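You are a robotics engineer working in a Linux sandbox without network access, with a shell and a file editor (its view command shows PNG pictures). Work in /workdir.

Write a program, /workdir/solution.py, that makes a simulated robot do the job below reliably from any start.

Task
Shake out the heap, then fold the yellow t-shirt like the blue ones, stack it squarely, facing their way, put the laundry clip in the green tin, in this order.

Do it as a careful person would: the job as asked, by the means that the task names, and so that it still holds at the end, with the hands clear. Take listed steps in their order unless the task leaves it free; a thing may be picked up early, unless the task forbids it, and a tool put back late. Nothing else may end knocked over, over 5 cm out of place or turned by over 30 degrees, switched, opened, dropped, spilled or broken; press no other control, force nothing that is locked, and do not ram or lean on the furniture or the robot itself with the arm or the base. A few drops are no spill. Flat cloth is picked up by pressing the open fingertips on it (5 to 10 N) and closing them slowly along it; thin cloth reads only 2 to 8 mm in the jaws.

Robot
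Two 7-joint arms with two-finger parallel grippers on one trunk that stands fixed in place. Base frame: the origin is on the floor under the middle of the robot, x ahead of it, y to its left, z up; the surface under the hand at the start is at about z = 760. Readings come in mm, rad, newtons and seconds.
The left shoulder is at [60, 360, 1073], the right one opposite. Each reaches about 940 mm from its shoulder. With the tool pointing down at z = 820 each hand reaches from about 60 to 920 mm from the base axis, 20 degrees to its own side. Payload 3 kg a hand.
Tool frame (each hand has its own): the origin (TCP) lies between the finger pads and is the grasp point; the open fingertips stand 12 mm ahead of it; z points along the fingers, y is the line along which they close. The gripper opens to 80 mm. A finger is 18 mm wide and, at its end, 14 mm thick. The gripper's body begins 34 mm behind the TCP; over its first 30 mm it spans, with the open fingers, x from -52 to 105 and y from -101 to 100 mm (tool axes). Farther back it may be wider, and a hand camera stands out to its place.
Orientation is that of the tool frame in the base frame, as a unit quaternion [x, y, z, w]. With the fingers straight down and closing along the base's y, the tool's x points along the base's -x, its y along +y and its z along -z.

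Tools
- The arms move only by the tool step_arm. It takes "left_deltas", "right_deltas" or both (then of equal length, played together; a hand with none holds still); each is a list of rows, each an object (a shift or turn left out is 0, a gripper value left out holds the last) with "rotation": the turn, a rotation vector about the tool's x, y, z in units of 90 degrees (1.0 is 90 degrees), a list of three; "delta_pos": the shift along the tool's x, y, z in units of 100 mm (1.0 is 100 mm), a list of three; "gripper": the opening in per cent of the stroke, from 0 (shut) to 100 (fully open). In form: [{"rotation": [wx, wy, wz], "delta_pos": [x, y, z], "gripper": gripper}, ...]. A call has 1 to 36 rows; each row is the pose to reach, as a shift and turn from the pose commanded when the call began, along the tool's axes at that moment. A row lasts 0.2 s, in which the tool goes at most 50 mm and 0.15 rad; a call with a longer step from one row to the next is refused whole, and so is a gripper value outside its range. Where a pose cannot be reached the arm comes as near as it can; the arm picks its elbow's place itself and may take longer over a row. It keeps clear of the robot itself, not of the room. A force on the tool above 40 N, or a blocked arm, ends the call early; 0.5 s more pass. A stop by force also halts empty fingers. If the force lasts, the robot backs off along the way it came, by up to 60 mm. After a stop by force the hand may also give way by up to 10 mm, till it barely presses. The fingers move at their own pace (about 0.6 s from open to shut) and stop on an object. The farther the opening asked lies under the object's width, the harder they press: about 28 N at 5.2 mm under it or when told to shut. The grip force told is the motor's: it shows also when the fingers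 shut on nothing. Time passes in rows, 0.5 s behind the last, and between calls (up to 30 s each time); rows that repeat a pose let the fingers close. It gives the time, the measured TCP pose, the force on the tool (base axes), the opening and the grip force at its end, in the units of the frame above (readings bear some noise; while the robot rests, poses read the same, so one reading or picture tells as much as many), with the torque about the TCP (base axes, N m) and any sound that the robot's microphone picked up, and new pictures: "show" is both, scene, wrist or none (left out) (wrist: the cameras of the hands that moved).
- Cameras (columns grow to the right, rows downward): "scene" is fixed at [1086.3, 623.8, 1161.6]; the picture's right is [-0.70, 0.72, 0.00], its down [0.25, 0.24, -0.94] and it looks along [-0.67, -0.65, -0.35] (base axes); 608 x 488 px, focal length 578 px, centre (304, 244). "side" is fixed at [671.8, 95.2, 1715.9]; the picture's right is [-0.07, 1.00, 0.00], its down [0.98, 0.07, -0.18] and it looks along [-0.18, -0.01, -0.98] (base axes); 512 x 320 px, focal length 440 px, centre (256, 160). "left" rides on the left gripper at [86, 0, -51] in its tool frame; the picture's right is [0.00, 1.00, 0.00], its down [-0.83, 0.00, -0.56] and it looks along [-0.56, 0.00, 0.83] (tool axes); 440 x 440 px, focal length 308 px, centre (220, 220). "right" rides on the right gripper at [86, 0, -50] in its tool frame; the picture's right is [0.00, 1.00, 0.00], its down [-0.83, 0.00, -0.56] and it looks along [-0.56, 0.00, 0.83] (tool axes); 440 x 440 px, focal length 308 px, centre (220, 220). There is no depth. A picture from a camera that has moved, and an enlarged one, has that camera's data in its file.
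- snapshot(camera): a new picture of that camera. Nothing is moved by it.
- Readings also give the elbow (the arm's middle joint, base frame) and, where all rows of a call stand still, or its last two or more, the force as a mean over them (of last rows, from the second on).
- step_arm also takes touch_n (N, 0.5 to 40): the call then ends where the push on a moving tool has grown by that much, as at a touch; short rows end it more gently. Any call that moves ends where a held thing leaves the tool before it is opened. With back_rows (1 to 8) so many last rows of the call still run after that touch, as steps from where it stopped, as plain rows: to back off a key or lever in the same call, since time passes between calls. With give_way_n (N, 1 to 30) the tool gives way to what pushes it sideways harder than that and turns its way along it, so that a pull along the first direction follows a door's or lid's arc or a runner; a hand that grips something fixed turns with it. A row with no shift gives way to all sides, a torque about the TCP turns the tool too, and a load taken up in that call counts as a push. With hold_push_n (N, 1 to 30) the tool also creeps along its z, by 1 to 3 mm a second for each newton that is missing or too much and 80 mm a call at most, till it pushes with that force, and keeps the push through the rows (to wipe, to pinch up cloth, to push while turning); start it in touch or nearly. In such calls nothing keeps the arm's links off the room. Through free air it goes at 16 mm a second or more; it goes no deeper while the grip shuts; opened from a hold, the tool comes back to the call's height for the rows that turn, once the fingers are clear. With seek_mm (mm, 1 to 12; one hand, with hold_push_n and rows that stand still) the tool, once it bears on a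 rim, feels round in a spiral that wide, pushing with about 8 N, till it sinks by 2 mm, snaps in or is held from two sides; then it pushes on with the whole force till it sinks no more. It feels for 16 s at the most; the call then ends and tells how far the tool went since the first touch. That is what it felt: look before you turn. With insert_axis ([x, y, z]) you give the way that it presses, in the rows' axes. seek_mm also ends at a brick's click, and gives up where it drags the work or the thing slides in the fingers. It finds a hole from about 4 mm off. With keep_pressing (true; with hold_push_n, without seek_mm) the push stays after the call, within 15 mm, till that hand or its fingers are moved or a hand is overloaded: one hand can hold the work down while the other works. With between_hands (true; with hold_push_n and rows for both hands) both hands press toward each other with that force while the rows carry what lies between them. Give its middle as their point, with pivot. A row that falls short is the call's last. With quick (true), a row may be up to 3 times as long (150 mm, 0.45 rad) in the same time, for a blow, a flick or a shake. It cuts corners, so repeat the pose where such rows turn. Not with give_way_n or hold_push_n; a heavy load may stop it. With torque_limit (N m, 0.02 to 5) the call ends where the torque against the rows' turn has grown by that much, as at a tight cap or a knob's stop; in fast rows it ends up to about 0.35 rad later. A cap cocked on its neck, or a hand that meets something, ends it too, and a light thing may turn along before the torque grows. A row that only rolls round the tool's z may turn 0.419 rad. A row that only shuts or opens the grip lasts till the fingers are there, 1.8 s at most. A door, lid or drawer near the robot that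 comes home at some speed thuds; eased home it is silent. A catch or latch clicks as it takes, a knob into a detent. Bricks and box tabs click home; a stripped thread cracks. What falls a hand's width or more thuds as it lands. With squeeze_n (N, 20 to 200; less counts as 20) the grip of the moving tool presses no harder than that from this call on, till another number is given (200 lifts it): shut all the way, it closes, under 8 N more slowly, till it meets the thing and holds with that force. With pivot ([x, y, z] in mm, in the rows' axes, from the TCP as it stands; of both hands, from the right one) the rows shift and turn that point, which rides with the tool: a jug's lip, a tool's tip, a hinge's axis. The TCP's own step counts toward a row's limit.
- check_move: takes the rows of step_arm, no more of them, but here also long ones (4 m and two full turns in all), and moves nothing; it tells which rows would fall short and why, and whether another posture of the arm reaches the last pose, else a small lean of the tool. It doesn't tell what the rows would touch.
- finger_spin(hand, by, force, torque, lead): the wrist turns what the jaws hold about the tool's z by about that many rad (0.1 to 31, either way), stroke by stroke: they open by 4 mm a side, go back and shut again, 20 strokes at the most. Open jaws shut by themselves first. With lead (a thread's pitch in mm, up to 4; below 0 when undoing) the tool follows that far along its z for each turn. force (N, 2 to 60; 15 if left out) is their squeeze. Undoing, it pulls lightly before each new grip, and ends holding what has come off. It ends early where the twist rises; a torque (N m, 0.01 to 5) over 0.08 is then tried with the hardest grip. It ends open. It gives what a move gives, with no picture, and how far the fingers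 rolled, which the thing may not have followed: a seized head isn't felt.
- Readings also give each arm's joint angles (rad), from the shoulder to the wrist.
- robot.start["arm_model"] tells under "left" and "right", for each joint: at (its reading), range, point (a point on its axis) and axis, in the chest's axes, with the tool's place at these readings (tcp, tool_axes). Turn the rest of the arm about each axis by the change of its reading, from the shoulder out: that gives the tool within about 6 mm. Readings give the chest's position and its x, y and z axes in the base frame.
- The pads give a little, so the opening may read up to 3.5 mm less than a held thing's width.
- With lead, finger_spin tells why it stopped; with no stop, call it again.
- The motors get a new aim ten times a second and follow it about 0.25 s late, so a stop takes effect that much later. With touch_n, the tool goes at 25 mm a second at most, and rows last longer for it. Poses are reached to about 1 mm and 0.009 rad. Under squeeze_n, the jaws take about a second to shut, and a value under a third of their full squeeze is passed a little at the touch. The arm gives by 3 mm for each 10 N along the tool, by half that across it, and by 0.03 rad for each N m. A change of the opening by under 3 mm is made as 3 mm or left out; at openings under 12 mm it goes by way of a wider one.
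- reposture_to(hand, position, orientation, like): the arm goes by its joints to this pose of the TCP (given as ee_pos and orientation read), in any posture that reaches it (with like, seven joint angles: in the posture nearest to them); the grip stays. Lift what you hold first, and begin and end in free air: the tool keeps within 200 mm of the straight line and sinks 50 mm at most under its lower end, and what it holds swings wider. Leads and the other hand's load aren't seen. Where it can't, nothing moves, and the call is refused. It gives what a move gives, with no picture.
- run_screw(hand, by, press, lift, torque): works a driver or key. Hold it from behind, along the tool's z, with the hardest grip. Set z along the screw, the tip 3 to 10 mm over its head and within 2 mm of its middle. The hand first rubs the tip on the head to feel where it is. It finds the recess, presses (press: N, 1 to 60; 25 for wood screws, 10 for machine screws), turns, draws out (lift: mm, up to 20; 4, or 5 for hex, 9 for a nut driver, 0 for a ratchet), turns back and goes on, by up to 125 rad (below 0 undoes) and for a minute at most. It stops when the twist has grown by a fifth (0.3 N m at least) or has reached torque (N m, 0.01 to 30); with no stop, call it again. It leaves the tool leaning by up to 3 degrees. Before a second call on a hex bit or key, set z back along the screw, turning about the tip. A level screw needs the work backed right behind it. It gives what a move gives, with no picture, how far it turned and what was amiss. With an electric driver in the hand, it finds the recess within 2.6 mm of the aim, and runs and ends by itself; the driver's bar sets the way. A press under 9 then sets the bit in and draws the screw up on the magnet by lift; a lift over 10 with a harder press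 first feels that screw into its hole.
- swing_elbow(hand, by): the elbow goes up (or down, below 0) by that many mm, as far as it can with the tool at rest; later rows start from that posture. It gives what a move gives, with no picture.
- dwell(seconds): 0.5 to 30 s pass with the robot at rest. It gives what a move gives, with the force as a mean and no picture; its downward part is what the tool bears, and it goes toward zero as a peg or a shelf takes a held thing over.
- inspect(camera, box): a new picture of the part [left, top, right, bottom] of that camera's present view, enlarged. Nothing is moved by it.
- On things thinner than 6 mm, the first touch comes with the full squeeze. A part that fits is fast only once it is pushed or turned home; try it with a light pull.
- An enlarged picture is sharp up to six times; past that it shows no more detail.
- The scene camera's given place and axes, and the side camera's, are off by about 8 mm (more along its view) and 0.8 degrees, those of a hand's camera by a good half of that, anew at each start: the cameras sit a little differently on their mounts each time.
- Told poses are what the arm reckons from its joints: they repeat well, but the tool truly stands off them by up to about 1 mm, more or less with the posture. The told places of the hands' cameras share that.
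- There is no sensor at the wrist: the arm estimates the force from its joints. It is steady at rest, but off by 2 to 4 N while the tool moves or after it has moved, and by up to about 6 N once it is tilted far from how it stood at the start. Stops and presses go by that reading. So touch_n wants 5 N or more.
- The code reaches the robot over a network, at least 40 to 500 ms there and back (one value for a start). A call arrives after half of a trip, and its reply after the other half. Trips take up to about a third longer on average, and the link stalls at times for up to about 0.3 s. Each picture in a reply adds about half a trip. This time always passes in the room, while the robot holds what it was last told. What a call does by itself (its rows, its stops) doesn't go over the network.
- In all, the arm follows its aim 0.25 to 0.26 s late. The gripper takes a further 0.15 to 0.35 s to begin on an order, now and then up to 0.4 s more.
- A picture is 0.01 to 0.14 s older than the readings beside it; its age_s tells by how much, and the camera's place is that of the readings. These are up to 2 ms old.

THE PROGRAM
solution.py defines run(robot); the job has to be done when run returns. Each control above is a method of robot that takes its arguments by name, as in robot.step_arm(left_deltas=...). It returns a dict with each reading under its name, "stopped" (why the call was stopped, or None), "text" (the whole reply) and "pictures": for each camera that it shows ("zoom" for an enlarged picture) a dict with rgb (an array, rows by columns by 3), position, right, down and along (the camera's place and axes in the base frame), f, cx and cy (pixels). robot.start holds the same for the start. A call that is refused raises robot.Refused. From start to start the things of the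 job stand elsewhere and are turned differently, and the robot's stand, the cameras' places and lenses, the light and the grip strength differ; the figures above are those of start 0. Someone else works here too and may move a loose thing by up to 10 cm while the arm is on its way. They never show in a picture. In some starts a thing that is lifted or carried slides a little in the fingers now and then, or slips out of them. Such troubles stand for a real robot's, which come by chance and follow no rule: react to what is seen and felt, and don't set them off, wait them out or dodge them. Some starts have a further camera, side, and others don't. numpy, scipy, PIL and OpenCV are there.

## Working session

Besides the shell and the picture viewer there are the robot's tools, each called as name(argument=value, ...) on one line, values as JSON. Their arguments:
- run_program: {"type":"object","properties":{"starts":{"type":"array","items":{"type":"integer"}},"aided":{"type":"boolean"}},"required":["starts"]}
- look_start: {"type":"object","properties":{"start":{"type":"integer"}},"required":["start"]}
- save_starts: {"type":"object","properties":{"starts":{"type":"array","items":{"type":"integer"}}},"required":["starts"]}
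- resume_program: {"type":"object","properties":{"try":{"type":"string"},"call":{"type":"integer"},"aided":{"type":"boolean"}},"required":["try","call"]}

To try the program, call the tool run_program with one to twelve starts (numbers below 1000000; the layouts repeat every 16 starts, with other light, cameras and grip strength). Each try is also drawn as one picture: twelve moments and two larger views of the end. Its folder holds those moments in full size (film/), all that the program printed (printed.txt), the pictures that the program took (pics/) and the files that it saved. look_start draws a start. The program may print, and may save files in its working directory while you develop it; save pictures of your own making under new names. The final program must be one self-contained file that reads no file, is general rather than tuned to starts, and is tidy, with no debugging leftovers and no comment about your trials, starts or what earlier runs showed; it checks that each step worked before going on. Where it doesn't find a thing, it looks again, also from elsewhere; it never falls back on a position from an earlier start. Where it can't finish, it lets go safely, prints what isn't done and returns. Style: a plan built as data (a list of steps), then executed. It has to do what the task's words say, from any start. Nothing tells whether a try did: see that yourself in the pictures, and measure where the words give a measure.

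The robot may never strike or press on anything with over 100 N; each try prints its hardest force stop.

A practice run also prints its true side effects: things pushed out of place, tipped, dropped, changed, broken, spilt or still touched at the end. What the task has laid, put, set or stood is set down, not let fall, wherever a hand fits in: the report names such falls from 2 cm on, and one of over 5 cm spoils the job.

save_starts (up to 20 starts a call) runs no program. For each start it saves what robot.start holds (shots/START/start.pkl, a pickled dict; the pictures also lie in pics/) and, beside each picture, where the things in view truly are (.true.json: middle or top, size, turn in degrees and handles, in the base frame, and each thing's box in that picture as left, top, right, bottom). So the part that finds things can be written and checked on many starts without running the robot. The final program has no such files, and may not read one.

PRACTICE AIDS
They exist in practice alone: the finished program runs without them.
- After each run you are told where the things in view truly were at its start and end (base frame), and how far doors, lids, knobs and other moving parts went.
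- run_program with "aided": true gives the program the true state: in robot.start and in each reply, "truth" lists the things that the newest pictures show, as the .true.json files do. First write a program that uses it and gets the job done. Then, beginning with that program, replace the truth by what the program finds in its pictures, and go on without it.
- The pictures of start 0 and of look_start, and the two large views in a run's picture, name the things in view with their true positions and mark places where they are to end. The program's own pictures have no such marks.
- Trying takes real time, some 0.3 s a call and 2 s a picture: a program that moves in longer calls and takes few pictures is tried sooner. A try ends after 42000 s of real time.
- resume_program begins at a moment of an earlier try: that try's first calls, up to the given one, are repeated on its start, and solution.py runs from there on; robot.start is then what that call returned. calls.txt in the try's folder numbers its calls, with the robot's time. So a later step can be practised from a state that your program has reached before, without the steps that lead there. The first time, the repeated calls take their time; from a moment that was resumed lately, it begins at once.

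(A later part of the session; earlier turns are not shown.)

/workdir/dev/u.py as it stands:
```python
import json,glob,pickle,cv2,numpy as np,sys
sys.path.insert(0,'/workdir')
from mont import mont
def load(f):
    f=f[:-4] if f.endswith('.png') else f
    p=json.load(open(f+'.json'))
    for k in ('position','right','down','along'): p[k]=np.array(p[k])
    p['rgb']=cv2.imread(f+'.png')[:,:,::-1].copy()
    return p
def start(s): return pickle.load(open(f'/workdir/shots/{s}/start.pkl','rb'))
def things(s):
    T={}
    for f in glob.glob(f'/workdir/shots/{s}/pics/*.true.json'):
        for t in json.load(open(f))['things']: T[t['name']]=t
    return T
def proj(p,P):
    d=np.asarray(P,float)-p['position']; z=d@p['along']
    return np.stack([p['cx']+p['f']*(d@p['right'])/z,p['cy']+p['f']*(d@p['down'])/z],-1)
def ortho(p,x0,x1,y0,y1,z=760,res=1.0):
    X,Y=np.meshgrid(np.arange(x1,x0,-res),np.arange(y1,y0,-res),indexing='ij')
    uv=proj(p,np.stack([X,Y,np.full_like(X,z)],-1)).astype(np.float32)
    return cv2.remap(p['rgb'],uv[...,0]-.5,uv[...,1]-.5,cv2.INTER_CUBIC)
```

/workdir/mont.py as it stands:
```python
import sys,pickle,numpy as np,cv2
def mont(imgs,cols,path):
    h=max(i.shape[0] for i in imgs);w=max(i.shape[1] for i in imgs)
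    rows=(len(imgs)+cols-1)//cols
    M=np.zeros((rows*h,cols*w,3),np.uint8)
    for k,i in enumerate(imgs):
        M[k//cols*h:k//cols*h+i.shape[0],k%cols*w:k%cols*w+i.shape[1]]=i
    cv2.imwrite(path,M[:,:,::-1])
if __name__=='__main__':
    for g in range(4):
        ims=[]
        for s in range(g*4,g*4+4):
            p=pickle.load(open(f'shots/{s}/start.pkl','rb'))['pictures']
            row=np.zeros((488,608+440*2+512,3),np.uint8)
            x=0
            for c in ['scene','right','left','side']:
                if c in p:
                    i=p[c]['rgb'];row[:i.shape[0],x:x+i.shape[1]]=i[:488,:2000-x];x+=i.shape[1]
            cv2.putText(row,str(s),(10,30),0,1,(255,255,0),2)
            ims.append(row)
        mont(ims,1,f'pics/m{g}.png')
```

```bash
cd /workdir; cat dev/e10.py; cat dev/e4.py; cat dev/fake.py; nproc; free -g
```

```text
Z=np.array([0,0,1.]); X=np.array([1.,0,0]); Y=np.array([0,1.,0])
def flat(v): return np.array([v[0],v[1],0.])
def run(robot):
    b=Arms(robot); T={}
    G=Grid(480,1080,-400,700)
    free=lambda *w,**k: b.go(*w,step=90,turn=.3,quick=True,**k)
    def own():
        t=truth(b); return np.array(t['own_corners']),np.array(t['neck'])
    def learn():
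        for t in b.now.get('truth') or []:
            T['low' if t['name']=='folded blue t-shirt' and t['centre'][2]<790 else t['name']]=t
    def close(hs,gap,F=7):
        b.go(*[{h:to(grip=g) for h in hs} for g in (gap,gap,0)],hold_push_n=F,show='none',tag='pinched')
    def pinch(P,gap,extra=0):
        at=lambda z:{h:to([g[0],g[1],z],g[2],g[3],gap) for h,g in P.items()}
        free(at(TABLE+150),{**at(TABLE+70),'step':45},{**at(TABLE+21+extra),'step':25},tag='over')
        close(P,gap)
    def view(tag,y=120,z=770,x=640):
        free({h:to(flat(b.aim[h])+Z*max(b.aim[h][2],900)) for h in HANDS},{'left':to([x,y,1080],0,0,80),'right':to([600,-280,1080],0,0,80)},show='both',tag=tag)
        learn(); pic=b.now['pictures']['left']
        return G.xy[G.warp(pic,yellow(pic)*255,z)>127]
    rim=-117
    pinch({'left':(606,267,-90,0),'right':(600,-78,90,-15)},36)
    d=344; yh=rim+58
    at=lambda x,z,p=None:{'left':to([x,yh+d,z]),'right':to([x,yh,z],None,p)}
    b.go(at(600,830),at(600,980),at(490,1130),at(520,1070),at(490,1130),{'rows':1},step=80,turn=.3,quick=True,tag='hang')
    b.go({**at(490,880),'step':80},at(600,820),at(760,850),{**at(860,910),'step':35},step=50,quick=True,tag='dragged')
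    b.go(at(800,945),at(755,940),step=30,tag='apex')
    b.go(at(590,795),{**at(574,782),'step':12},step=30,tag='laid')
    b.go({h:to(grip=24) for h in HANDS},{**at(564,800),'step':12},at(564,850),tag='released')
    M=view('strip')
    O,N=own(); k=np.sign(N[1]-O[:2,1].mean()); yf=N[1]-k*222
    xs=M[abs(M[:,1]-yf)<15,0]; x0,x1=xs.min(),xs.max(); note('strip',x0,x1,M[:,1].min(),M[:,1].max(),'fold',yf)
    near='left' if k>0 else 'right'; far=OTHER[near]

    xc=(x0+x1)/2; half=(x1-x0)/2-26
    def pair(x,y,z,t,pn,pf,skew=0,spread=0,tilt=(0,0),grip=None,half=half):
        a=np.radians(t)*SIDE[far]; u=np.array([np.cos(a),np.sin(a),0])*half; c=np.array([x,y,z]); tl=dict(zip(HANDS,tilt))
        return {near:to(c-u+Y*SIDE[near]*spread,(t+skew)*SIDE[far],pn,grip,tl[near]*SIDE[near]),far:to(c+u+Y*SIDE[far]*spread,(t-180)*SIDE[far],pf,grip,tl[far]*SIDE[far])}
    free({h:to([620,yf+SIDE[h]*250,1000],-45*SIDE[h],0,60) for h in HANDS},tag='ready'); joints(b)
    yp=rim+122
    for pn,pf,sk in ((25,5,12),(30,5,12),(35,5,12),(35,5,20),(42,5,20),(50,5,20)):
        down=[pair(xc,yf,900,0,pn,pf,sk,150),pair(xc,yf,830,0,pn,pf,sk),pair(xc,yf,788,0,pn,pf,sk)]
        if check(b,f'down {pn} {pf} {sk}',*down,pair(xc,yf,775,0,pn,pf,sk),pair(xc-15,yf,1010,0,pn,pf,sk)): break
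    down[2][near]['p']=down[2][near]['p']-X*5
    free(down[0],{**down[1],'step':45},{**down[2],'step':25},tag='over'); joints(b)
    close(HANDS,60,10)
    b.go(pair(xc,yf,800,0,pn,pf,sk),pair(xc-15,yf,1010,0,pn,pf,sk),step=35,show='both',tag='up'); joints(b)
    E={'left':25,'right':0}
    turn=[pair(xc-15,yf+(yp-yf)*k,1010,90*k,pn+(E[near]-pn)*k*k,pf+(E[far]-pf)*k,sk*(1-k)) for k in (.25,.5,.75,1)]
    check(b,'turn',*turn)
    b.go(*turn,step=30,show='both',tag='turned'); joints(b)
    S=lambda x,z,tilt=(0,0),g=None:pair(x,yp,z,90,E[near],E[far],0,0,tilt,g)
    way=[S(762,1005,(15,15)),S(760,972,(20,20)),S(562,800,(50,30)),{**S(532,776,(60,32)),'step':12}]
    check(b,'lay',*way)
    b.go(*way[:2],{'rows':1},step=30,show='both',tag='touch')
    b.go(*way[2:],step=30,show='both',tag='packet laid'); joints(b)
    hold=b.aim['left'].copy(); back=-b.rot('left')[:,2]*55
    b.go({'left':to(grip=40)},{'left':to(hold[:3]+back),'step':15},show='both',tag='released')
    def look(tag,x,y):
        free({'left':to([x,y,1080],0,0,80,0)},show='both',tag=tag); learn()
    free({'left':to(hold[:3]+back+[0,80,120])})
    look('packet',640,yp+130); joints(b)
    look('pile',720,400)
    c=T['laundry clip']; tin=T['green tin']
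    yaw=(c['yaw']+90+30)%180-90-30; p=flat(c['centre'])
    free({'left':to(p+Z*900,yaw,0,55)},{'left':to(p+Z*810),'step':45},{'left':to(p+Z*775),'step':18},tag='over clip')
    b.go({'left':to(grip=0)},tag='clip')
    q=flat(tin['centre'])+Y*150
    free({'left':to(p+Z*880),'step':45},{'left':to(q+Z*880,0)},{'left':to(q+Z*810),'step':45},{'left':to(q+Z*777),'step':15},tag='clip down')
    b.go({'left':to(grip=55)},{'left':to(q+Z*880)},tag='clip aside')
    def state(tag):
        learn(); note(tag,[(n[:11],[int(v) for v in T[n]['centre']],T[n]['yaw']) for n in ('folded blue t-shirt','low','flat wooden tray','green tin')])
    def slide(goal,gyaw,via,pitch):
        t=T['flat wooden tray']; c=flat(t['centre']); yaw=t['yaw']+90
        e=lambda a:np.array([np.cos(np.radians(a)),np.sin(np.radians(a)),0])
        r=134+12*np.sin(np.radians(pitch)); p=c-e(yaw)*r
        free({'left':to(p+Z*900,yaw,pitch,80)},{'left':to(p+Z*825),'step':40},{'left':to(p+Z*790),'step':15},show='both',tag='over rim')
        b.go({'left':to(),'rows':3},hold_push_n=22,tag='pressed')
        z=b.aim['left'][2]
        b.go({'left':to(flat(via)-e(yaw)*r+Z*z)},{'left':to(flat(goal)-e(gyaw)*r+Z*z,gyaw)},step=18,hold_push_n=22,show='both',tag='slid'); state('slid')
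        free({'left':to(b.aim['left'][:3]+Z*80-X*10),'step':30},{'left':to([max(640,goal[0]-70),goal[1],1080],0,0)},show='both',tag='look'); state('after')
    state('before'); home=dict(T['flat wooden tray']); hc=flat(home['centre'])
    goal=np.array([700,yp+238,0.])
    slide(goal,-4,[hc[0],hc[1]-130],4)
    free({'left':to(hold[:3]+back+[0,80,120],hold[3],hold[4],66,hold[5])},{'left':to(hold[:3]+back+[0,0,-5]),'step':45},{'left':to(hold[:3]+[-3,0,-6]),'step':20},show='both',tag='at edge')
    b.go({'left':to(hold[:3],grip=0)},{'left':to(grip=0)},show='wrist',tag='regripped'); joints(b)
    b.go(S(562,805,(50,30)),S(700,960,(35,25)),S(690,1060,(30,25)),step=30,show='both',tag='up')
    t=T['folded blue t-shirt']; c=flat(t['centre']); a=t['yaw']+90; e=np.array([np.cos(np.radians(a)),np.sin(np.radians(a)),0]); top=806
    def P(s,z,tilt,g=None):
        q=c+e*s; n=np.array([-e[1],e[0],0])
        return {h:to(q+n*SIDE[h]*half+Z*z,a-90*SIDE[h],{'left':18,'right':8}[h],g,tilt*SIDE[h]) for h in HANDS}
    way=[P(0,1060,35),P(112,1050,55),P(112,top+212,55)]
    check(b,'pile',*way,P(-98,top+32,45))
    b.go(*way,{'rows':1},step=30,show='both',tag='touch')
    b.go(P(-75,top+50,45),{**P(-98,top+32,45),'step':12},step=25,show='both',tag='on pile')
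    b.go(P(-98,top+32,45,22),{**P(-135,top+55,45),'step':12},P(-150,top+100,45),tag='released')
    free({h:to([560,c[1]+SIDE[h]*200,980],-45*SIDE[h],0,None,0) for h in HANDS})
    view('result',c[1],820); state('stacked')
    slide(hc,home['yaw']+90,[hc[0],hc[1]-130],15)
    note(truth(b))

EDGE=553.0
class Lost(Exception): pass
def flat(v): return np.array([v[0],v[1],0.])
class Job:
    def __init__(s,robot):
        s.b=Arms(robot); s.robot=robot; s.T={}
        k=int(robot.start['left_ee_pos'][0]*10)+int(robot.start['right_ee_pos'][0]*10)
        s.var=k%2; note('var',s.var)
    def learn(s):
        for t in s.b.now.get('truth') or []:
            if t['name']=='folded blue t-shirt' and t['centre'][2]<790: s.T['low']=t
            else: s.T[t['name']]=t
    def survey(s):
        b=s.b; y0=truth(b)['centre'][1]
        for (r,l) in (((640,y0-330,1120),(660,y0+400,1120)),((640,y0-220,1120),(660,y0+250,1120)),((680,y0-120,1100),(760,y0+300,1100))):
            b.go({'right':to(r,0,0),'left':to(l,0,0)},show='wrist',tag='survey'); s.learn()
        s.grid=G=Grid(480,1080,y0-420,y0+560)
        s.H=np.full(G.shape,TABLE)
        s.T.setdefault('cup of rice',{'centre':[940,y0-133,786],'size':[78,78,52],'yaw':0,'foot_top_z':[760,812]}); s.T['cup of rice']['size']=[78,78,52]
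        s.T.setdefault('shallow wicker basket',{'centre':[690,y0-360,786],'size':[270,220,52],'yaw':-90,'foot_top_z':[760,820]})
        for n,t in s.T.items():
            if 'foot_top_z' in t:
                a=np.radians(t['yaw']); d=G.xy-t['centre'][:2]
                m=(abs(d@[np.cos(a),np.sin(a)])<t['size'][0]/2+5)&(abs(d@[-np.sin(a),np.cos(a)])<t['size'][1]/2+5)
                s.H[m]=np.maximum(s.H[m],t['foot_top_z'][1])
        band=s.H[(G.xy[:,0,0]>600)&(G.xy[:,0,0]<820)].max(0)>780; Y=G.xy[0,:,1]
        s.lo=Y[band&(Y<y0)].max()-5; s.hi=Y[band&(Y>y0)].min()+5; s.mid=(s.lo+s.hi)/2
        note('gap',s.lo,s.hi,list(s.T))
    def free(s,*way,**k): return s.b.go(*way,step=90,turn=.3,quick=True,**k)
    def park(s,h): return to([600,s.mid+SIDE[h]*400,1080],0,0,80)
    def look(s,h,y,z=1080,x=610,other=None,tag='look'):
        b=s.b; w=[]
        low={k:to(flat(b.aim[k])+[0,0,max(b.aim[k][2],900)]) for k in ([h,OTHER[h]] if other else [h])}
        goal={h:to([x,y,z],0,0,80)}
        if other: goal[OTHER[h]]=s.park(OTHER[h])
        s.free(low,goal,show='wrist',tag=tag)
        pic=b.now['pictures'][h]
        return pic,s.grid.warp(pic,yellow(pic)*255,TABLE+5)>127
    def fit(s,h,p,yaw,gap,avoid=None):
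        best=(1e9,0)
        for pitch in (0,-8,8,-15,15,-22,22,-30,-38):
            R=tool_axes(yaw,pitch); q=np.array([p[0],p[1],TABLE+15.])
            P=q+UNDERSIDE@R.T
            bad=max(0,stretch(h,q,R)-REACH)+max(0,(s.grid.at(s.H,P)+4-P[:,2]).max())
            if avoid is not None and bad<20:
                bad+=max(0,15-min(clearance(balls(h,q+[0,0,z],R),avoid) for z in (0,70)))
            c=bad*10+abs(pitch)*.6
            if c<best[0]: best=(c,pitch)
            if bad==0: break
        return best
    def yaws(s,h):
        return np.arange(-100,200,10.)*-SIDE[h]
    def grasp_tip(s,h,mask,tip,gap=36,avoid=None):
        G=s.grid
        D=cv2.distanceTransform(mask.astype(np.uint8),cv2.DIST_L2,3)*G.cell
        D[G.xy[...,0]<EDGE+6]=0
        C=G.xy[(np.linalg.norm(G.xy-tip[:2],axis=2)<70)&(D>0)]
        best=None
        for yaw in s.yaws(h):
            c=tool_axes(yaw)[:2,1]*(gap/2+7)
            ok=np.minimum(G.at(D,C+c),G.at(D,C-c))
            cost=np.linalg.norm(C-tip[:2],axis=1)+6*np.maximum(0,7-ok)
            i=np.argmin(cost); k,pitch=s.fit(h,C[i],yaw,gap,avoid)
            k+=2*cost[i]+abs(yaw+45*SIDE[h])*.12
            if best is None or k<best[0]: best=(k,C[i],yaw,pitch)
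        note('grasp_tip',h,np.round(tip),best)
        return best[1:]
    def grasp_across(s,h,p,close,gap,avoid=None):
        base=np.degrees(np.arctan2(-close[0],close[1])); best=None
        for turn in (-360,-180,0,180,360):
            for dev in (0,8,-8,16,-16,24,-24,32,-32):
                yaw=base+turn+dev
                if not -100<=yaw*-SIDE[h]<=195: continue
                k,pitch=s.fit(h,p,yaw,gap,avoid)
                k+=abs(dev)+abs(yaw+45*SIDE[h])*.05
                if best is None or k<best[0]: best=(k,np.array(p[:2]),yaw,pitch)
        note('grasp_across',h,best)
        return best[1:]
    def pinch(s,grasps,gap,extra=0):
        b=s.b
        at=lambda z:{h:to([g[0][0],g[0][1],z],g[1],g[2],gap) for h,g in grasps.items()}
        if not s.free(at(TABLE+150),at(TABLE+70),tag='over'): raise Lost('blocked')
        if s.var==0:
            b.go({**at(TABLE+21+extra),'step':26},tag='above')
            b.go(*[{h:to(grip=g) for h in grasps} for g in (gap,gap,0)],hold_push_n=7,show='wrist',tag='pinched')
        else:
            z=TABLE+13.5+extra
            b.go({**at(TABLE+25+extra),'step':26},{**at(z),'rows':2},
                 *[{h:to([g[0][0],g[0][1],z-.3*(k%2)],grip=gap*f) for h,g in grasps.items()} for k,f in enumerate((1,.75,.5,.25,0,0))],show='wrist',tag='pinched')
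    def holds(s,*hs):
        for h in hs:
            if s.b.opening(h)<0.8: raise Lost(h+' is empty')
    def shake(s,hs,amp=(0,0,-70),n=2,**k):
        P={h:s.b.aim[h][:3].copy() for h in hs}
        s.b.go(*[{h:to(P[h]+np.array(amp)*k) for h in hs} for k in [1,0]*n+[0]],step=140,turn=.43,quick=True,tag='shaken',**k)
    def corners(s,mask):
        G=s.grid
        m=(mask&(G.xy[...,0]>EDGE)).astype(np.uint8)
        cnt=max(cv2.findContours(m,cv2.RETR_EXTERNAL,cv2.CHAIN_APPROX_NONE)[0],key=len)
        hull=cv2.convexHull(cnt)[:,0]
        fill=cv2.filter2D(mask.astype(np.float32),-1,(lambda k:k/k.sum())(cv2.getStructuringElement(cv2.MORPH_ELLIPSE,(41,41)).astype(np.float32)))
        return G.xy[hull[:,1],hull[:,0]],fill[hull[:,1],hull[:,0]]
    def first(s):
        b=s.b
        h='left' if s.mid>-40 else 'right'; o=OTHER[h]
        _,m1=s.look(o,s.mid+SIDE[o]*130,other=True)
        _,m2=s.look(h,s.mid+SIDE[h]*130,x=720,other=True)
        m=m1&m2
        P,fill=s.corners(m); c=s.grid.xy[m].mean(0)
        far=np.linalg.norm(P-SHOULDER[h][:2],axis=1)
        i=np.argmax(np.linalg.norm(P-c,axis=1)-300*fill-3*np.maximum(0,far-830)-3*np.maximum(0,EDGE+25-P[:,0]))
        s.pinch({h:s.grasp_tip(h,m,P[i],40)},40,2); s.holds(h)
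        return h
    def line(s,h):
        b=s.b; k=SIDE[h]; o=OTHER[h]; y=s.mid
        s.free({h:to(b.aim[h][:3]+[0,0,160])},{h:to([650,y-k*60,1300],-90*k,0)},tag='lifted')
        s.shake([h]); s.holds(h)
        b.go({h:to([665,y-k*130,1280])},{h:to([670,y-k*60,1160])},{h:to([670,y+k*200,990])},tag='line')
        for z in (900,830,None):
            pic,m=s.look(o,y-k*150,1060,620)
            P,fill=s.corners(m); hp=b.pos(h)
            d=np.linalg.norm(P-hp[:2],axis=1)*((P[:,1]-hp[1])*k<0)
            i=np.argmax(d-100*fill)
            if d[i]>250 or z is None: break
            b.go({h:to([670,y+k*(200 if z>850 else 170),z])},tag='lower')
        g=s.grasp_tip(o,m,P[i],36,balls(h,b.pos(h),b.rot(h)))
        s.pinch({o:g},36); s.holds(h,o)
        return o
    def span(s):
        d=s.b.pos('left')-s.b.pos('right')
        return np.linalg.norm(d[:2])+0.6*abs(d[2])
    def hang(s,d,z,dz=None):
        b=s.b; dz=dz or {h:0 for h in HANDS}
        low=min(HANDS,key=lambda h:b.aim[h][2])
        d0=min(d,max(np.linalg.norm((b.pos('left')-b.pos('right'))[:2]),260))
        up={h:to(flat(b.aim[h])+[0,0,max(b.aim[h][2],870)]) for h in HANDS}
        ok=b.go(up,{h:to([640,s.mid+SIDE[h]*d0/2,z-120],-90*SIDE[h],0) for h in HANDS},{h:to([520,s.mid+SIDE[h]*d/2,z+dz[h]]) for h in HANDS},step=70,turn=.3,quick=True,tag='hang')
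        if not ok: raise Lost('blocked')
        s.shake(HANDS,(40,0,-60),show='wrist'); s.holds(*HANDS)
    def trail(s,kept,d):
        b=s.b; h=OTHER[kept]
        Y={k:s.mid+SIDE[k]*d/2 for k in HANDS}
        at=lambda x,z:{k:to([x,Y[k],z]) for k in HANDS}
        b.go({**at(510,960),'step':70},at(690,900),at(830,930),step=55,quick=True,tag='trail')
        b.go({h:to([810,s.mid+SIDE[h]*110,860])},{h:to(grip=50),'rows':1},tag='let go')
        pic,m=s.look(h,s.mid+SIDE[h]*70,1080,600)
        P,fill=s.corners(m); kp=b.pos(kept)
        near=(P[:,0]<P[:,0].min()+70)
        score=-P[:,0]-400*fill+0.35*P[:,1]*SIDE[kept]-1000*~near
        i=np.argmax(score)
        g=s.grasp_tip(h,m,P[i],36,balls(kept,kp,b.rot(kept)))
        s.pinch({h:g},36); s.holds(*HANDS)
        return h
    def own(s):
        s.b.picture('left') if not truth(s.b) else None
        t=truth(s.b); return np.array(t['own_corners']),np.array(t['neck'])
    def faceup(s):
        O,N=s.own(); a=O[1]-O[0]; c=N-(O[0]+O[1])/2
        return a[0]*c[1]-a[1]*c[0]>0
    def lay(s):
        b=s.b
        s.hang(285,1200)
        O,N=s.own()
        sh='left' if N[1]>O[:2,1].mean() else 'right'; hh=OTHER[sh]; k=SIDE[sh]
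        Y={hh:s.mid-k*178,sh:s.mid+k*100}
        at=lambda xh,zh,xs,zs:{hh:to([xh,Y[hh],zh]),sh:to([xs,Y[sh],zs])}
        b.go(at(490,1120,490,1200),at(490,880,490,960),step=70,quick=True,tag='side hang',show='wrist')
        b.go(at(600,830,630,900),at(805,815,860,880),show='both',tag='laid')
        s.holds(*HANDS)
        up=s.faceup(); note('faceup',up,'collar',sh)
        if up:
            b.go(at(815,790,872,830),{h:to(grip=40) for h in HANDS},{**at(815,850,872,880),'step':30},tag='released')
        else:
            b.go(at(840,930,860,1030),at(830,830,830,850),{h:to(grip=40) for h in HANDS},{**at(830,890,830,910),'step':30},tag='released')
        return up,sh
    def overview(s,tag='view'):
        h='left' if s.mid>-40 else 'right'
        return s.look(h,s.mid,1130,620,other=True,tag=tag)
    def flip(s,sh):
        pic,m=s.overview()
        P,fill=s.corners(m); k=SIDE[sh]; hh=OTHER[sh]
        S=P[np.argmax(P@[-1,.45*k]-100*fill)]; H=P[np.argmax(P@[-.7,-k]-100*fill)]
        gs={sh:s.grasp_tip(sh,m,S,36)}
        gs[hh]=s.grasp_tip(hh,m,H,36,balls(sh,np.r_[gs[sh][0],800],tool_axes(*gs[sh][1:])))
        s.pinch(gs,36); s.holds(*HANDS)
    def frame(s):
        O,N=s.own()
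        near=O[np.argmin(O[:2,0])]; hem=(O[0]+O[1])/2
        note('hem width',np.linalg.norm(O[0]-O[1]),'length',np.linalg.norm(hem-N))
        a=unit(flat(hem-N)); v=np.array([-a[1],a[0],0]); v*=np.sign(v[0])
        return flat(N),a,v
    def tuck(s,N,a,v,side,final=None):
        b=s.b; gap=40
        sh='left' if a[1]<0 else 'right'; hh=OTHER[sh]
        P={sh:N+45*a+side*96*v,hh:N+345*a+side*96*v}
        gs={h:s.grasp_across(h,P[h],v,gap) for h in HANDS}
        s.pinch(gs,gap); s.holds(*HANDS)
        w=side*v
        if final is None:
            Q=P; hs={sh:140,hh:110}; inw={sh:125,hh:100}
        else:
            k=SIDE[sh]; Q={sh:np.array([final,s.mid+k*150,0]),hh:np.array([final,s.mid-k*150,0])}
            w=np.array([side,0,0.]); hs={sh:175,hh:160}; inw={sh:165,hh:160}
        Z=np.array([0,0,1.]); T=TABLE+12
        yaw={h:np.round((gs[h][1]-90)/180)*180+90 if final else gs[h][1] for h in HANDS}
        b.go({h:to(P[h]-side*v*8+Z*(T+35)) for h in HANDS},{h:to(Q[h]-w*inw[h]+Z*(T+hs[h]),yaw[h],0) for h in HANDS},{'rows':1},step=35,show='both',tag='apex')
        s.holds(*HANDS)
        b.go({h:to(Q[h]-w*70+Z*(T+38)) for h in HANDS},{h:to(Q[h]-w*12+Z*(T+18),None,gs[h][2] if final is None else 0) for h in HANDS},{h:to(Q[h]-w*10+Z*(T+9)) for h in HANDS},step=25,show='wrist',tag='tucked')
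        b.go({h:to(grip=30) for h in HANDS},{**{h:to(Q[h]+Z*(T+70)) for h in HANDS},'step':20},tag='released')
    def stack(s):
        b=s.b; h='left'
        N,a,v=s.frame()
        s.look(h,s.hi+90,1100,760,other=True,tag='pile'); s.learn()
        t=s.T['folded blue t-shirt']; ang=np.radians(t['yaw']+90); e=np.array([np.cos(ang),np.sin(ang),0]); c=flat(t['centre']); top=t['foot_top_z'][1]
        gap=60
        g=s.grasp_across(h,N+222*a,a,gap)
        turn=np.degrees(np.arctan2(e[1],e[0])-np.arctan2(-a[1],-a[0])); turn=(turn+180)%360-180
        if not -195<g[1]+turn<100: g=(g[0],g[1]-180*np.sign(g[1]+turn+45),-g[2])
        s.pinch({h:g},gap,2); s.holds(h)
        Z=np.array([0,0,1.]); p=flat(g[0])
        b.go({h:to(p+Z*900,None,0)},step=20,show='both',tag='half up')
        b.go({h:to(p+Z*1050)},step=25,show='both',tag='up')
        s.free({'right':to([p[0]-150,p[1]-330,900],65,60)},show='wrist',tag='watch')
        far=c+e*115
        while stretch(h,far+Z*1040,leaned(h,far+Z*1040,tool_axes(g[1]+turn)))>REACH+1: far=far-e*5
        b.go({h:to(far+Z*1050,g[1]+turn)},step=30,show='both',tag='over pile')
        b.go({h:to(far+Z*(top+205))},{h:to(c-e*75+Z*(top+50))},{h:to(c-e*100+Z*(top+28))},step=22,show='both',tag='on pile')
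        b.go({h:to(grip=40)},{h:to(c-e*115+Z*(top+90)),'step':20},tag='released')
        s.look(h,c[1],1100,760,tag='result'); b.picture('scene'); note(truth(b)); note(truth(b,'folded blue t-shirt'))
    def dump(s):
        b=s.b
        hs=[h for h in HANDS if 0.8<b.opening(h)<25]
        s.free({h:to(flat(b.aim[h])+[0,0,max(b.aim[h][2],900)]) for h in HANDS})
        if len(hs)==2:
            s.free({h:to([680,s.mid+SIDE[h]*130,1000],-90*SIDE[h],0) for h in HANDS}); b.go({'right':to(grip=80)}); hs=['left']
        s.free({h:s.park(h) for h in HANDS if h not in hs})
        for h in hs:
            s.free({h:to([680,s.mid,1280],-90*SIDE[h],0)})
            b.go({h:to([700,s.mid-SIDE[h]*80,1150])},{h:to([700,s.mid+SIDE[h]*90,850])},{h:to(grip=60)},tag='dumped')
def run(robot):
    s=Job(robot); b=s.b
    s.survey()
    while b.now['time']<120:
        try:
            kept=s.line(s.first())
            for k in range(3):
                d=s.span(); note('span',d)
                if k and d<375: break
                d=min(d,450)
                s.hang(d,1170); kept=s.trail(kept,d)
            up,sh=s.lay()
            if not up:
                s.flip(sh); up,sh=s.lay()
            s.overview('flat')
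            if not up or truth(b)['lies_open']<0.55: raise Lost('not flat')
            s.tuck(*s.frame(),-1,final=600)
            s.overview('tuck1')
            N,a,v=s.frame()
            a=np.array([0,np.sign(a[1]),0]); N[0]=696
            s.tuck(N,a,np.array([1.,0,0]),1)
            s.overview('tuck2')
            s.stack()
            return
        except Lost as e:
            note('LOST',e); s.dump()
# kinematic dry run: checks row limits and reach, with pictures taken from a saved start
import sys,numpy as np,pickle,json,glob,os
from scipy.spatial.transform import Rotation as Rot
from u import *
class Fake:
    class Refused(Exception): pass
    def __init__(s,n):
        s.start=start(n); s.start['truth']=list(things(n).values()); s.st=dict(s.start); s.calls=0; s.n=n; s.k=1 if n%2 else -1
    def step_arm(s,left_deltas=None,right_deltas=None,quick=False,show='none',**k):
        s.calls+=1
        st=dict(s.st); n=0
        if left_deltas and right_deltas: assert len(left_deltas)==len(right_deltas)
        for h,D in (('left',left_deltas),('right',right_deltas)):
            if not D: continue
            assert 1<=len(D)<=36; n=len(D)
            p0=np.array(st[h+'_ee_pos']);R0=Rot.from_quat(st[h+'_orientation']); lp,lr=np.zeros(3),Rot.identity()
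            for r in D:
                p=np.array(r['delta_pos'])*100;R=Rot.from_rotvec(np.array(r['rotation'])*np.pi/2)
                assert np.linalg.norm(p-lp)<=(150 if quick else 50),(p,lp); assert (lr.inv()*R).magnitude()<=(.45 if quick else .15)
                lp,lr=p,R
                if G['stretch'](h,p0+R0.apply(p),(R0*R).as_matrix())>716: print('far',s.calls,h,(p0+R0.apply(p)).round())
                if 'gripper' in r: st[h+'_opening']=max(5,r['gripper']*.8)
            st[h+'_ee_pos']=list(p0+R0.apply(lp)); st[h+'_orientation']=list((R0*lr).as_quat())
        st.setdefault('x',0); st['time']+=n*.2+.7; s.st=st; s.render(); return st
    def render(s):
        st=s.st; st['pictures']=dict(st['pictures']); y0=things(s.n)['yellow t-shirt']['centre'][1]
        half=[(0,0),(-12,59),(40,145),(115,250),(191,194),(178,150),(400,145)]
        pts=half+[(a,-v) for a,v in half[::-1]]
        k=s.k; P=np.array([[max(700+v,555),y0-25+k*(195-a),764] for a,v in pts])
        for h in ('left','right'):
            R=Rot.from_quat(st[h+'_orientation']).as_matrix(); p=np.array(st[h+'_ee_pos'])
            pic={'position':p+R@[86,0,-51],'right':R[:,1],'down':R@[-.826,0,-.564],'along':R@[-.564,0,.826],'f':308.5,'cx':220.,'cy':220.}
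            im=np.full((440,440,3),(110,90,65),np.uint8)
            if p[2]>950: cv2.fillPoly(im,[proj(pic,P).clip(-3000,3000).astype(np.int32)],(150,105,33))
            pic['rgb']=im; st['pictures'][h]=pic
        O=[[555,y0-25-k*205,762],[845,y0-25-k*205,762]][::k]
        st['truth']=[t for t in s.start['truth'] if t['name'] not in('yellow t-shirt','folded blue t-shirt')]+[{'name':'yellow t-shirt','centre':[700,y0,770],'own_corners':O+O,'neck':[700,y0-25+k*195,762],'lies_open':.9,'top_z':780},{'name': 'folded blue t-shirt', 'centre': [850.0, y0+280, 795.0], 'size': [189.0, 229.0, 21.0], 'yaw': -87.0, 'tilt': 0, 'foot_top_z': [785.0, 806.0]},{'name': 'folded blue t-shirt', 'centre': [850.0, y0+280, 774.0],'yaw':-90},{'name':'flat wooden tray','centre':[850,y0+280,764],'yaw':-90}]
    def snapshot(s,camera): return s.st
    def check_move(s,**k): return {'text':'every row is in reach'}
    def __getattr__(s,n): return lambda **k: s.st
if __name__=='__main__':
    os.makedirs('/tmp/fk',exist_ok=True); os.chdir('/tmp/fk')
    if os.path.exists('log.txt'): os.remove('log.txt')
    G={}; exec(open('/workdir/solution.py').read(),G)
    for n in map(int,sys.argv[1:]):
        f=Fake(n); G['run'](f); print(n,'calls',f.calls,'time',f.st['time'])
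2
               total        used        free      shared  buff/cache   available
Mem:               3           0           3           0           0           3
Swap:              0           0           0
```

```bash
cd /workdir; ls -la runs; for d in runs/*; do echo $d $(ls $d | tr '\n' ' ') $(ls $d/pics 2>/dev/null | wc -l); done | cut -c1-200; cat show.py; cat dev/u.py; cat dev/t6.py; cat dev/t5.py
```

```text
total 184
drwxr-xr-x 46 agent agent 4096 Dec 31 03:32 .
drwxr-xr-x  8 agent agent 4096 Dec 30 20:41 ..
drwxr-xr-x  3 agent agent 4096 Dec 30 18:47 002_start6
drwxr-xr-x  4 agent agent 4096 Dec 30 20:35 003_start0
drwxr-xr-x  4 agent agent 4096 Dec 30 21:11 004_start0
drwxr-xr-x  4 agent agent 4096 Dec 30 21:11 004_start11
drwxr-xr-x  4 agent agent 4096 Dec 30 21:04 004_start2
drwxr-xr-x  4 agent agent 4096 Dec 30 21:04 004_start5
drwxr-xr-x  4 agent agent 4096 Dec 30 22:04 005_start0
drwxr-xr-x  4 agent agent 4096 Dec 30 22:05 005_start1
drwxr-xr-x  4 agent agent 4096 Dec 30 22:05 005_start10
drwxr-xr-x  4 agent agent 4096 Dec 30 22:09 005_start12
drwxr-xr-x  4 agent agent 4096 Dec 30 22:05 005_start2
drwxr-xr-x  4 agent agent 4096 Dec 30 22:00 005_start3
drwxr-xr-x  4 agent agent 4096 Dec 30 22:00 005_start4
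drwxr-xr-x  4 agent agent 4096 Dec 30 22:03 005_start5
drwxr-xr-x  4 agent agent 4096 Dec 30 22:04 005_start8
drwxr-xr-x  4 agent agent 4096 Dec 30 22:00 005_start9
drwxr-xr-x  4 agent agent 4096 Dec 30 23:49 006_start0
drwxr-xr-x  4 agent agent 4096 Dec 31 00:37 006_start1
drwxr-xr-x  4 agent agent 4096 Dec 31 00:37 006_start10
drwxr-xr-x  4 agent agent 4096 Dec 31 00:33 006_start11
drwxr-xr-x  4 agent agent 4096 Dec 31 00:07 006_start2
drwxr-xr-x  4 agent agent 4096 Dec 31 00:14 006_start3
drwxr-xr-x  4 agent agent 4096 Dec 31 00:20 006_start4
drwxr-xr-x  4 agent agent 4096 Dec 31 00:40 006_start5
drwxr-xr-x  4 agent agent 4096 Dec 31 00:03 006_start6
drwxr-xr-x  4 agent agent 4096 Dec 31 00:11 006_start7
drwxr-xr-x  4 agent agent 4096 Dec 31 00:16 006_start8
drwxr-xr-x  4 agent agent 4096 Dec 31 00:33 006_start9
drwxr-xr-x  4 agent agent 4096 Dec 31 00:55 007_start4
drwxr-xr-x  4 agent agent 4096 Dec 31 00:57 008_start10
drwxr-xr-x  4 agent agent 4096 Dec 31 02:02 009_start4
drwxr-xr-x  4 agent agent 4096 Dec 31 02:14 010_start10
drwxr-xr-x  4 agent agent 4096 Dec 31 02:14 010_start4
drwxr-xr-x  4 agent agent 4096 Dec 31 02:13 010_start6
drwxr-xr-x  4 agent agent 4096 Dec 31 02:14 010_start8
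drwxr-xr-x  4 agent agent 4096 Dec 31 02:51 011_start4
drwxr-xr-x  4 agent agent 4096 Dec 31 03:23 012_start4
drwxr-xr-x  4 agent agent 4096 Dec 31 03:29 013_start1
drwxr-xr-x  4 agent agent 4096 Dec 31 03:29 013_start10
drwxr-xr-x  4 agent agent 4096 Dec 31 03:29 013_start15
drwxr-xr-x  4 agent agent 4096 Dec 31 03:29 013_start4
drwxr-xr-x  4 agent agent 4096 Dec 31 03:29 013_start6
drwxr-xr-x  4 agent agent 4096 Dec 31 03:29 013_start8
drwxr-xr-x  4 agent agent 4096 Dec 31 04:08 014_start4
runs/002_start6 pics 8
runs/003_start0 calls.txt film film.png pics printed.txt solution.py 28
runs/004_start0 calls.txt film film.png pics printed.txt solution.py 44
runs/004_start11 calls.txt film film.png pics printed.txt solution.py 44
runs/004_start2 calls.txt film film.png pics printed.txt solution.py 44
runs/004_start5 calls.txt film film.png pics printed.txt solution.py 44
runs/005_start0 calls.txt film film.png log.txt pics printed.txt solution.py 60
runs/005_start1 calls.txt film film.png log.txt pics printed.txt solution.py 60
runs/005_start10 calls.txt film film.png log.txt pics printed.txt solution.py 60
runs/005_start12 calls.txt film film.png log.txt pics printed.txt solution.py 60
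runs/005_start2 calls.txt film film.png log.txt pics printed.txt solution.py 60
runs/005_start3 calls.txt film film.png log.txt pics printed.txt solution.py 60
runs/005_start4 calls.txt film film.png log.txt pics printed.txt solution.py 60
runs/005_start5 calls.txt film film.png log.txt pics printed.txt solution.py 60
runs/005_start8 calls.txt film film.png log.txt pics printed.txt solution.py 60
runs/005_start9 calls.txt film film.png log.txt pics printed.txt solution.py 60
runs/006_start0 calls.txt film film.png log.txt pics printed.txt solution.py 80
runs/006_start1 calls.txt film film.png log.txt pics printed.txt solution.py 100
runs/006_start10 calls.txt film film.png log.txt pics printed.txt solution.py 126
runs/006_start11 calls.txt film film.png log.txt pics printed.txt solution.py 126
runs/006_start2 calls.txt film film.png log.txt pics printed.txt solution.py 64
runs/006_start3 calls.txt film film.png log.txt pics printed.txt solution.py 84
runs/006_start4 calls.txt film film.png log.txt pics printed.txt solution.py 146
runs/006_start5 calls.txt film film.png log.txt pics printed.txt solution.py 86
runs/006_start6 calls.txt film film.png log.txt pics printed.txt solution.py 74
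runs/006_start7 calls.txt film film.png log.txt pics printed.txt solution.py 80
runs/006_start8 calls.txt film film.png log.txt pics printed.txt solution.py 122
runs/006_start9 calls.txt film film.png log.txt pics printed.txt solution.py 154
runs/007_start4 calls.txt film film.png pics printed.txt solution.py 4
runs/008_start10 calls.txt film film.png pics printed.txt solution.py 4
runs/009_start4 calls.txt film film.png log.txt pics printed.txt solution.py 88
runs/010_start10 calls.txt film film.png log.txt pics printed.txt solution.py 28
runs/010_start4 calls.txt film film.png log.txt pics printed.txt solution.py 28
runs/010_start6 calls.txt film film.png log.txt pics printed.txt solution.py 28
runs/010_start8 calls.txt film film.png log.txt pics printed.txt solution.py 28
runs/011_start4 calls.txt film film.png log.txt pics printed.txt solution.py 130
runs/012_start4 calls.txt film film.png log.txt pics printed.txt solution.py 52
runs/013_start1 calls.txt film film.png log.txt pics printed.txt solution.py 20
runs/013_start10 calls.txt film film.png log.txt pics printed.txt solution.py 20
runs/013_start15 calls.txt film film.png log.txt pics printed.txt solution.py 20
runs/013_start4 calls.txt film film.png log.txt pics printed.txt solution.py 20
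runs/013_start6 calls.txt film film.png log.txt pics printed.txt solution.py 20
runs/013_start8 calls.txt film film.png log.txt pics printed.txt solution.py 20
runs/014_start4 calls.txt film film.png log.txt pics printed.txt solution.py 100
import sys,cv2,numpy as np,glob,os
# usage: show.py out cols size files...
out,cols,size=sys.argv[1],int(sys.argv[2]),int(sys.argv[3])
fs=sys.argv[4:]
ims=[]
for f in fs:
    i=cv2.imread(f); s=size/max(i.shape[:2]); i=cv2.resize(i,None,fx=s,fy=s,interpolation=cv2.INTER_AREA if s<1 else cv2.INTER_CUBIC)
    cv2.putText(i,os.path.basename(f)[:-4],(3,14),0,0.45,(0,255,255),1); ims.append(i)
h=max(i.shape[0] for i in ims);w=max(i.shape[1] for i in ims)
M=np.zeros(((len(ims)+cols-1)//cols*h,cols*w,3),np.uint8)
for k,i in enumerate(ims): M[k//cols*h:k//cols*h+i.shape[0],k%cols*w:k%cols*w+i.shape[1]]=i
cv2.imwrite('pics/'+out+'.png',M)
import json,glob,pickle,cv2,numpy as np,sys
sys.path.insert(0,'/workdir')
from mont import mont
def load(f):
    f=f[:-4] if f.endswith('.png') else f
    p=json.load(open(f+'.json'))
    for k in ('position','right','down','along'): p[k]=np.array(p[k])
    p['rgb']=cv2.imread(f+'.png')[:,:,::-1].copy()
    return p
def start(s): return pickle.load(open(f'/workdir/shots/{s}/start.pkl','rb'))
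def things(s):
    T={}
    for f in glob.glob(f'/workdir/shots/{s}/pics/*.true.json'):
        for t in json.load(open(f))['things']: T[t['name']]=t
    return T
def proj(p,P):
    d=np.asarray(P,float)-p['position']; z=d@p['along']
    return np.stack([p['cx']+p['f']*(d@p['right'])/z,p['cy']+p['f']*(d@p['down'])/z],-1)
def ortho(p,x0,x1,y0,y1,z=760,res=1.0):
    X,Y=np.meshgrid(np.arange(x1,x0,-res),np.arange(y1,y0,-res),indexing='ij')
    uv=proj(p,np.stack([X,Y,np.full_like(X,z)],-1)).astype(np.float32)
    return cv2.remap(p['rgb'],uv[...,0]-.5,uv[...,1]-.5,cv2.INTER_CUBIC)
from u import *
def grid(f,x0,x1,y0,y1,z,res=.75):
    p=load(f); im=np.clip(ortho(p,x0,x1,y0,y1,z,res)*1.3,0,255).astype(np.uint8)
    for x in range(int(np.ceil(x0/50)*50),x1,50):
        r=int((x1-x)/res); cv2.line(im,(0,r),(im.shape[1],r),(255,255,255),1) if x%100==0 else None; cv2.putText(im,str(x),(0,r),0,.4,(0,255,255))
    for y in range(int(np.ceil(y0/50)*50),y1,50):
        c=int((y1-y)/res); cv2.line(im,(c,0),(c,im.shape[0]),(255,255,255),1) if y%100==0 else None; cv2.putText(im,str(y),(c,12),0,.4,(0,255,255))
    return im
if __name__=='__main__':
    R='/workdir/runs/014_start4/pics/'
    a=grid(R+'081_left',500,850,-150,200,775); b=grid(R+'066_left',500,850,-150,400,765); c=grid(R+'091_left',500,850,130,400,806)
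    cv2.imwrite('/workdir/pics/a.png',np.hstack([a,b,c])[:,:,::-1])
from u import *
from t3 import parse
import os
def pics(run):
    out=[]
    for f in sorted(glob.glob(run+'/pics/*.json')):
        if 'true' in f: continue
        out.append((f[:-5],json.load(open(f))))
    return out
def views(run,tags):
    P=parse(run); F=pics(run); k=0; out=[]
    for d in P:
        if d['tag'] not in ('look','view','flat','tuck1','tuck2','pile','result'): continue
        for j in range(k,len(F)):
            f,p=F[j]
            if not f.endswith('t'): continue
            h='L' if 'left' in f else 'R'
            if np.linalg.norm(np.array(p['position'])-d[h]-[-86,0,51])<6 and d[h][2]>1050 and abs(d[h][1]-np.mean([c[1] for c in d['own']]))<260:
                k=j+1
                if d['tag'] in tags: out.append((f,d))
                break
    return out
def draw(f,d,label):
    p=load(f); im=np.clip(p['rgb']*1.3,0,255).astype(np.uint8)
    for n,c in zip(('H1','H2','S1','S2','N'),d['own']+[d['neck']]):
        u,v=proj(p,c).astype(int); cv2.circle(im,(u,v),3,(0,255,255),-1); cv2.putText(im,n,(u+3,v),0,.45,(255,255,255))
    cv2.putText(im,label,(5,295),0,.6,(255,0,0),2); return im[:300]
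if __name__=='__main__':
    ims=[]
    for s in range(12):
        for f,d in views(f'/workdir/runs/{sys.argv[1]}_start{s}',sys.argv[2:]): ims.append(draw(f,d,f'{s} {d["tag"]} {d["t"]:.0f}'))
    print(len(ims)); mont(ims,4,'/workdir/pics/a.png')
```

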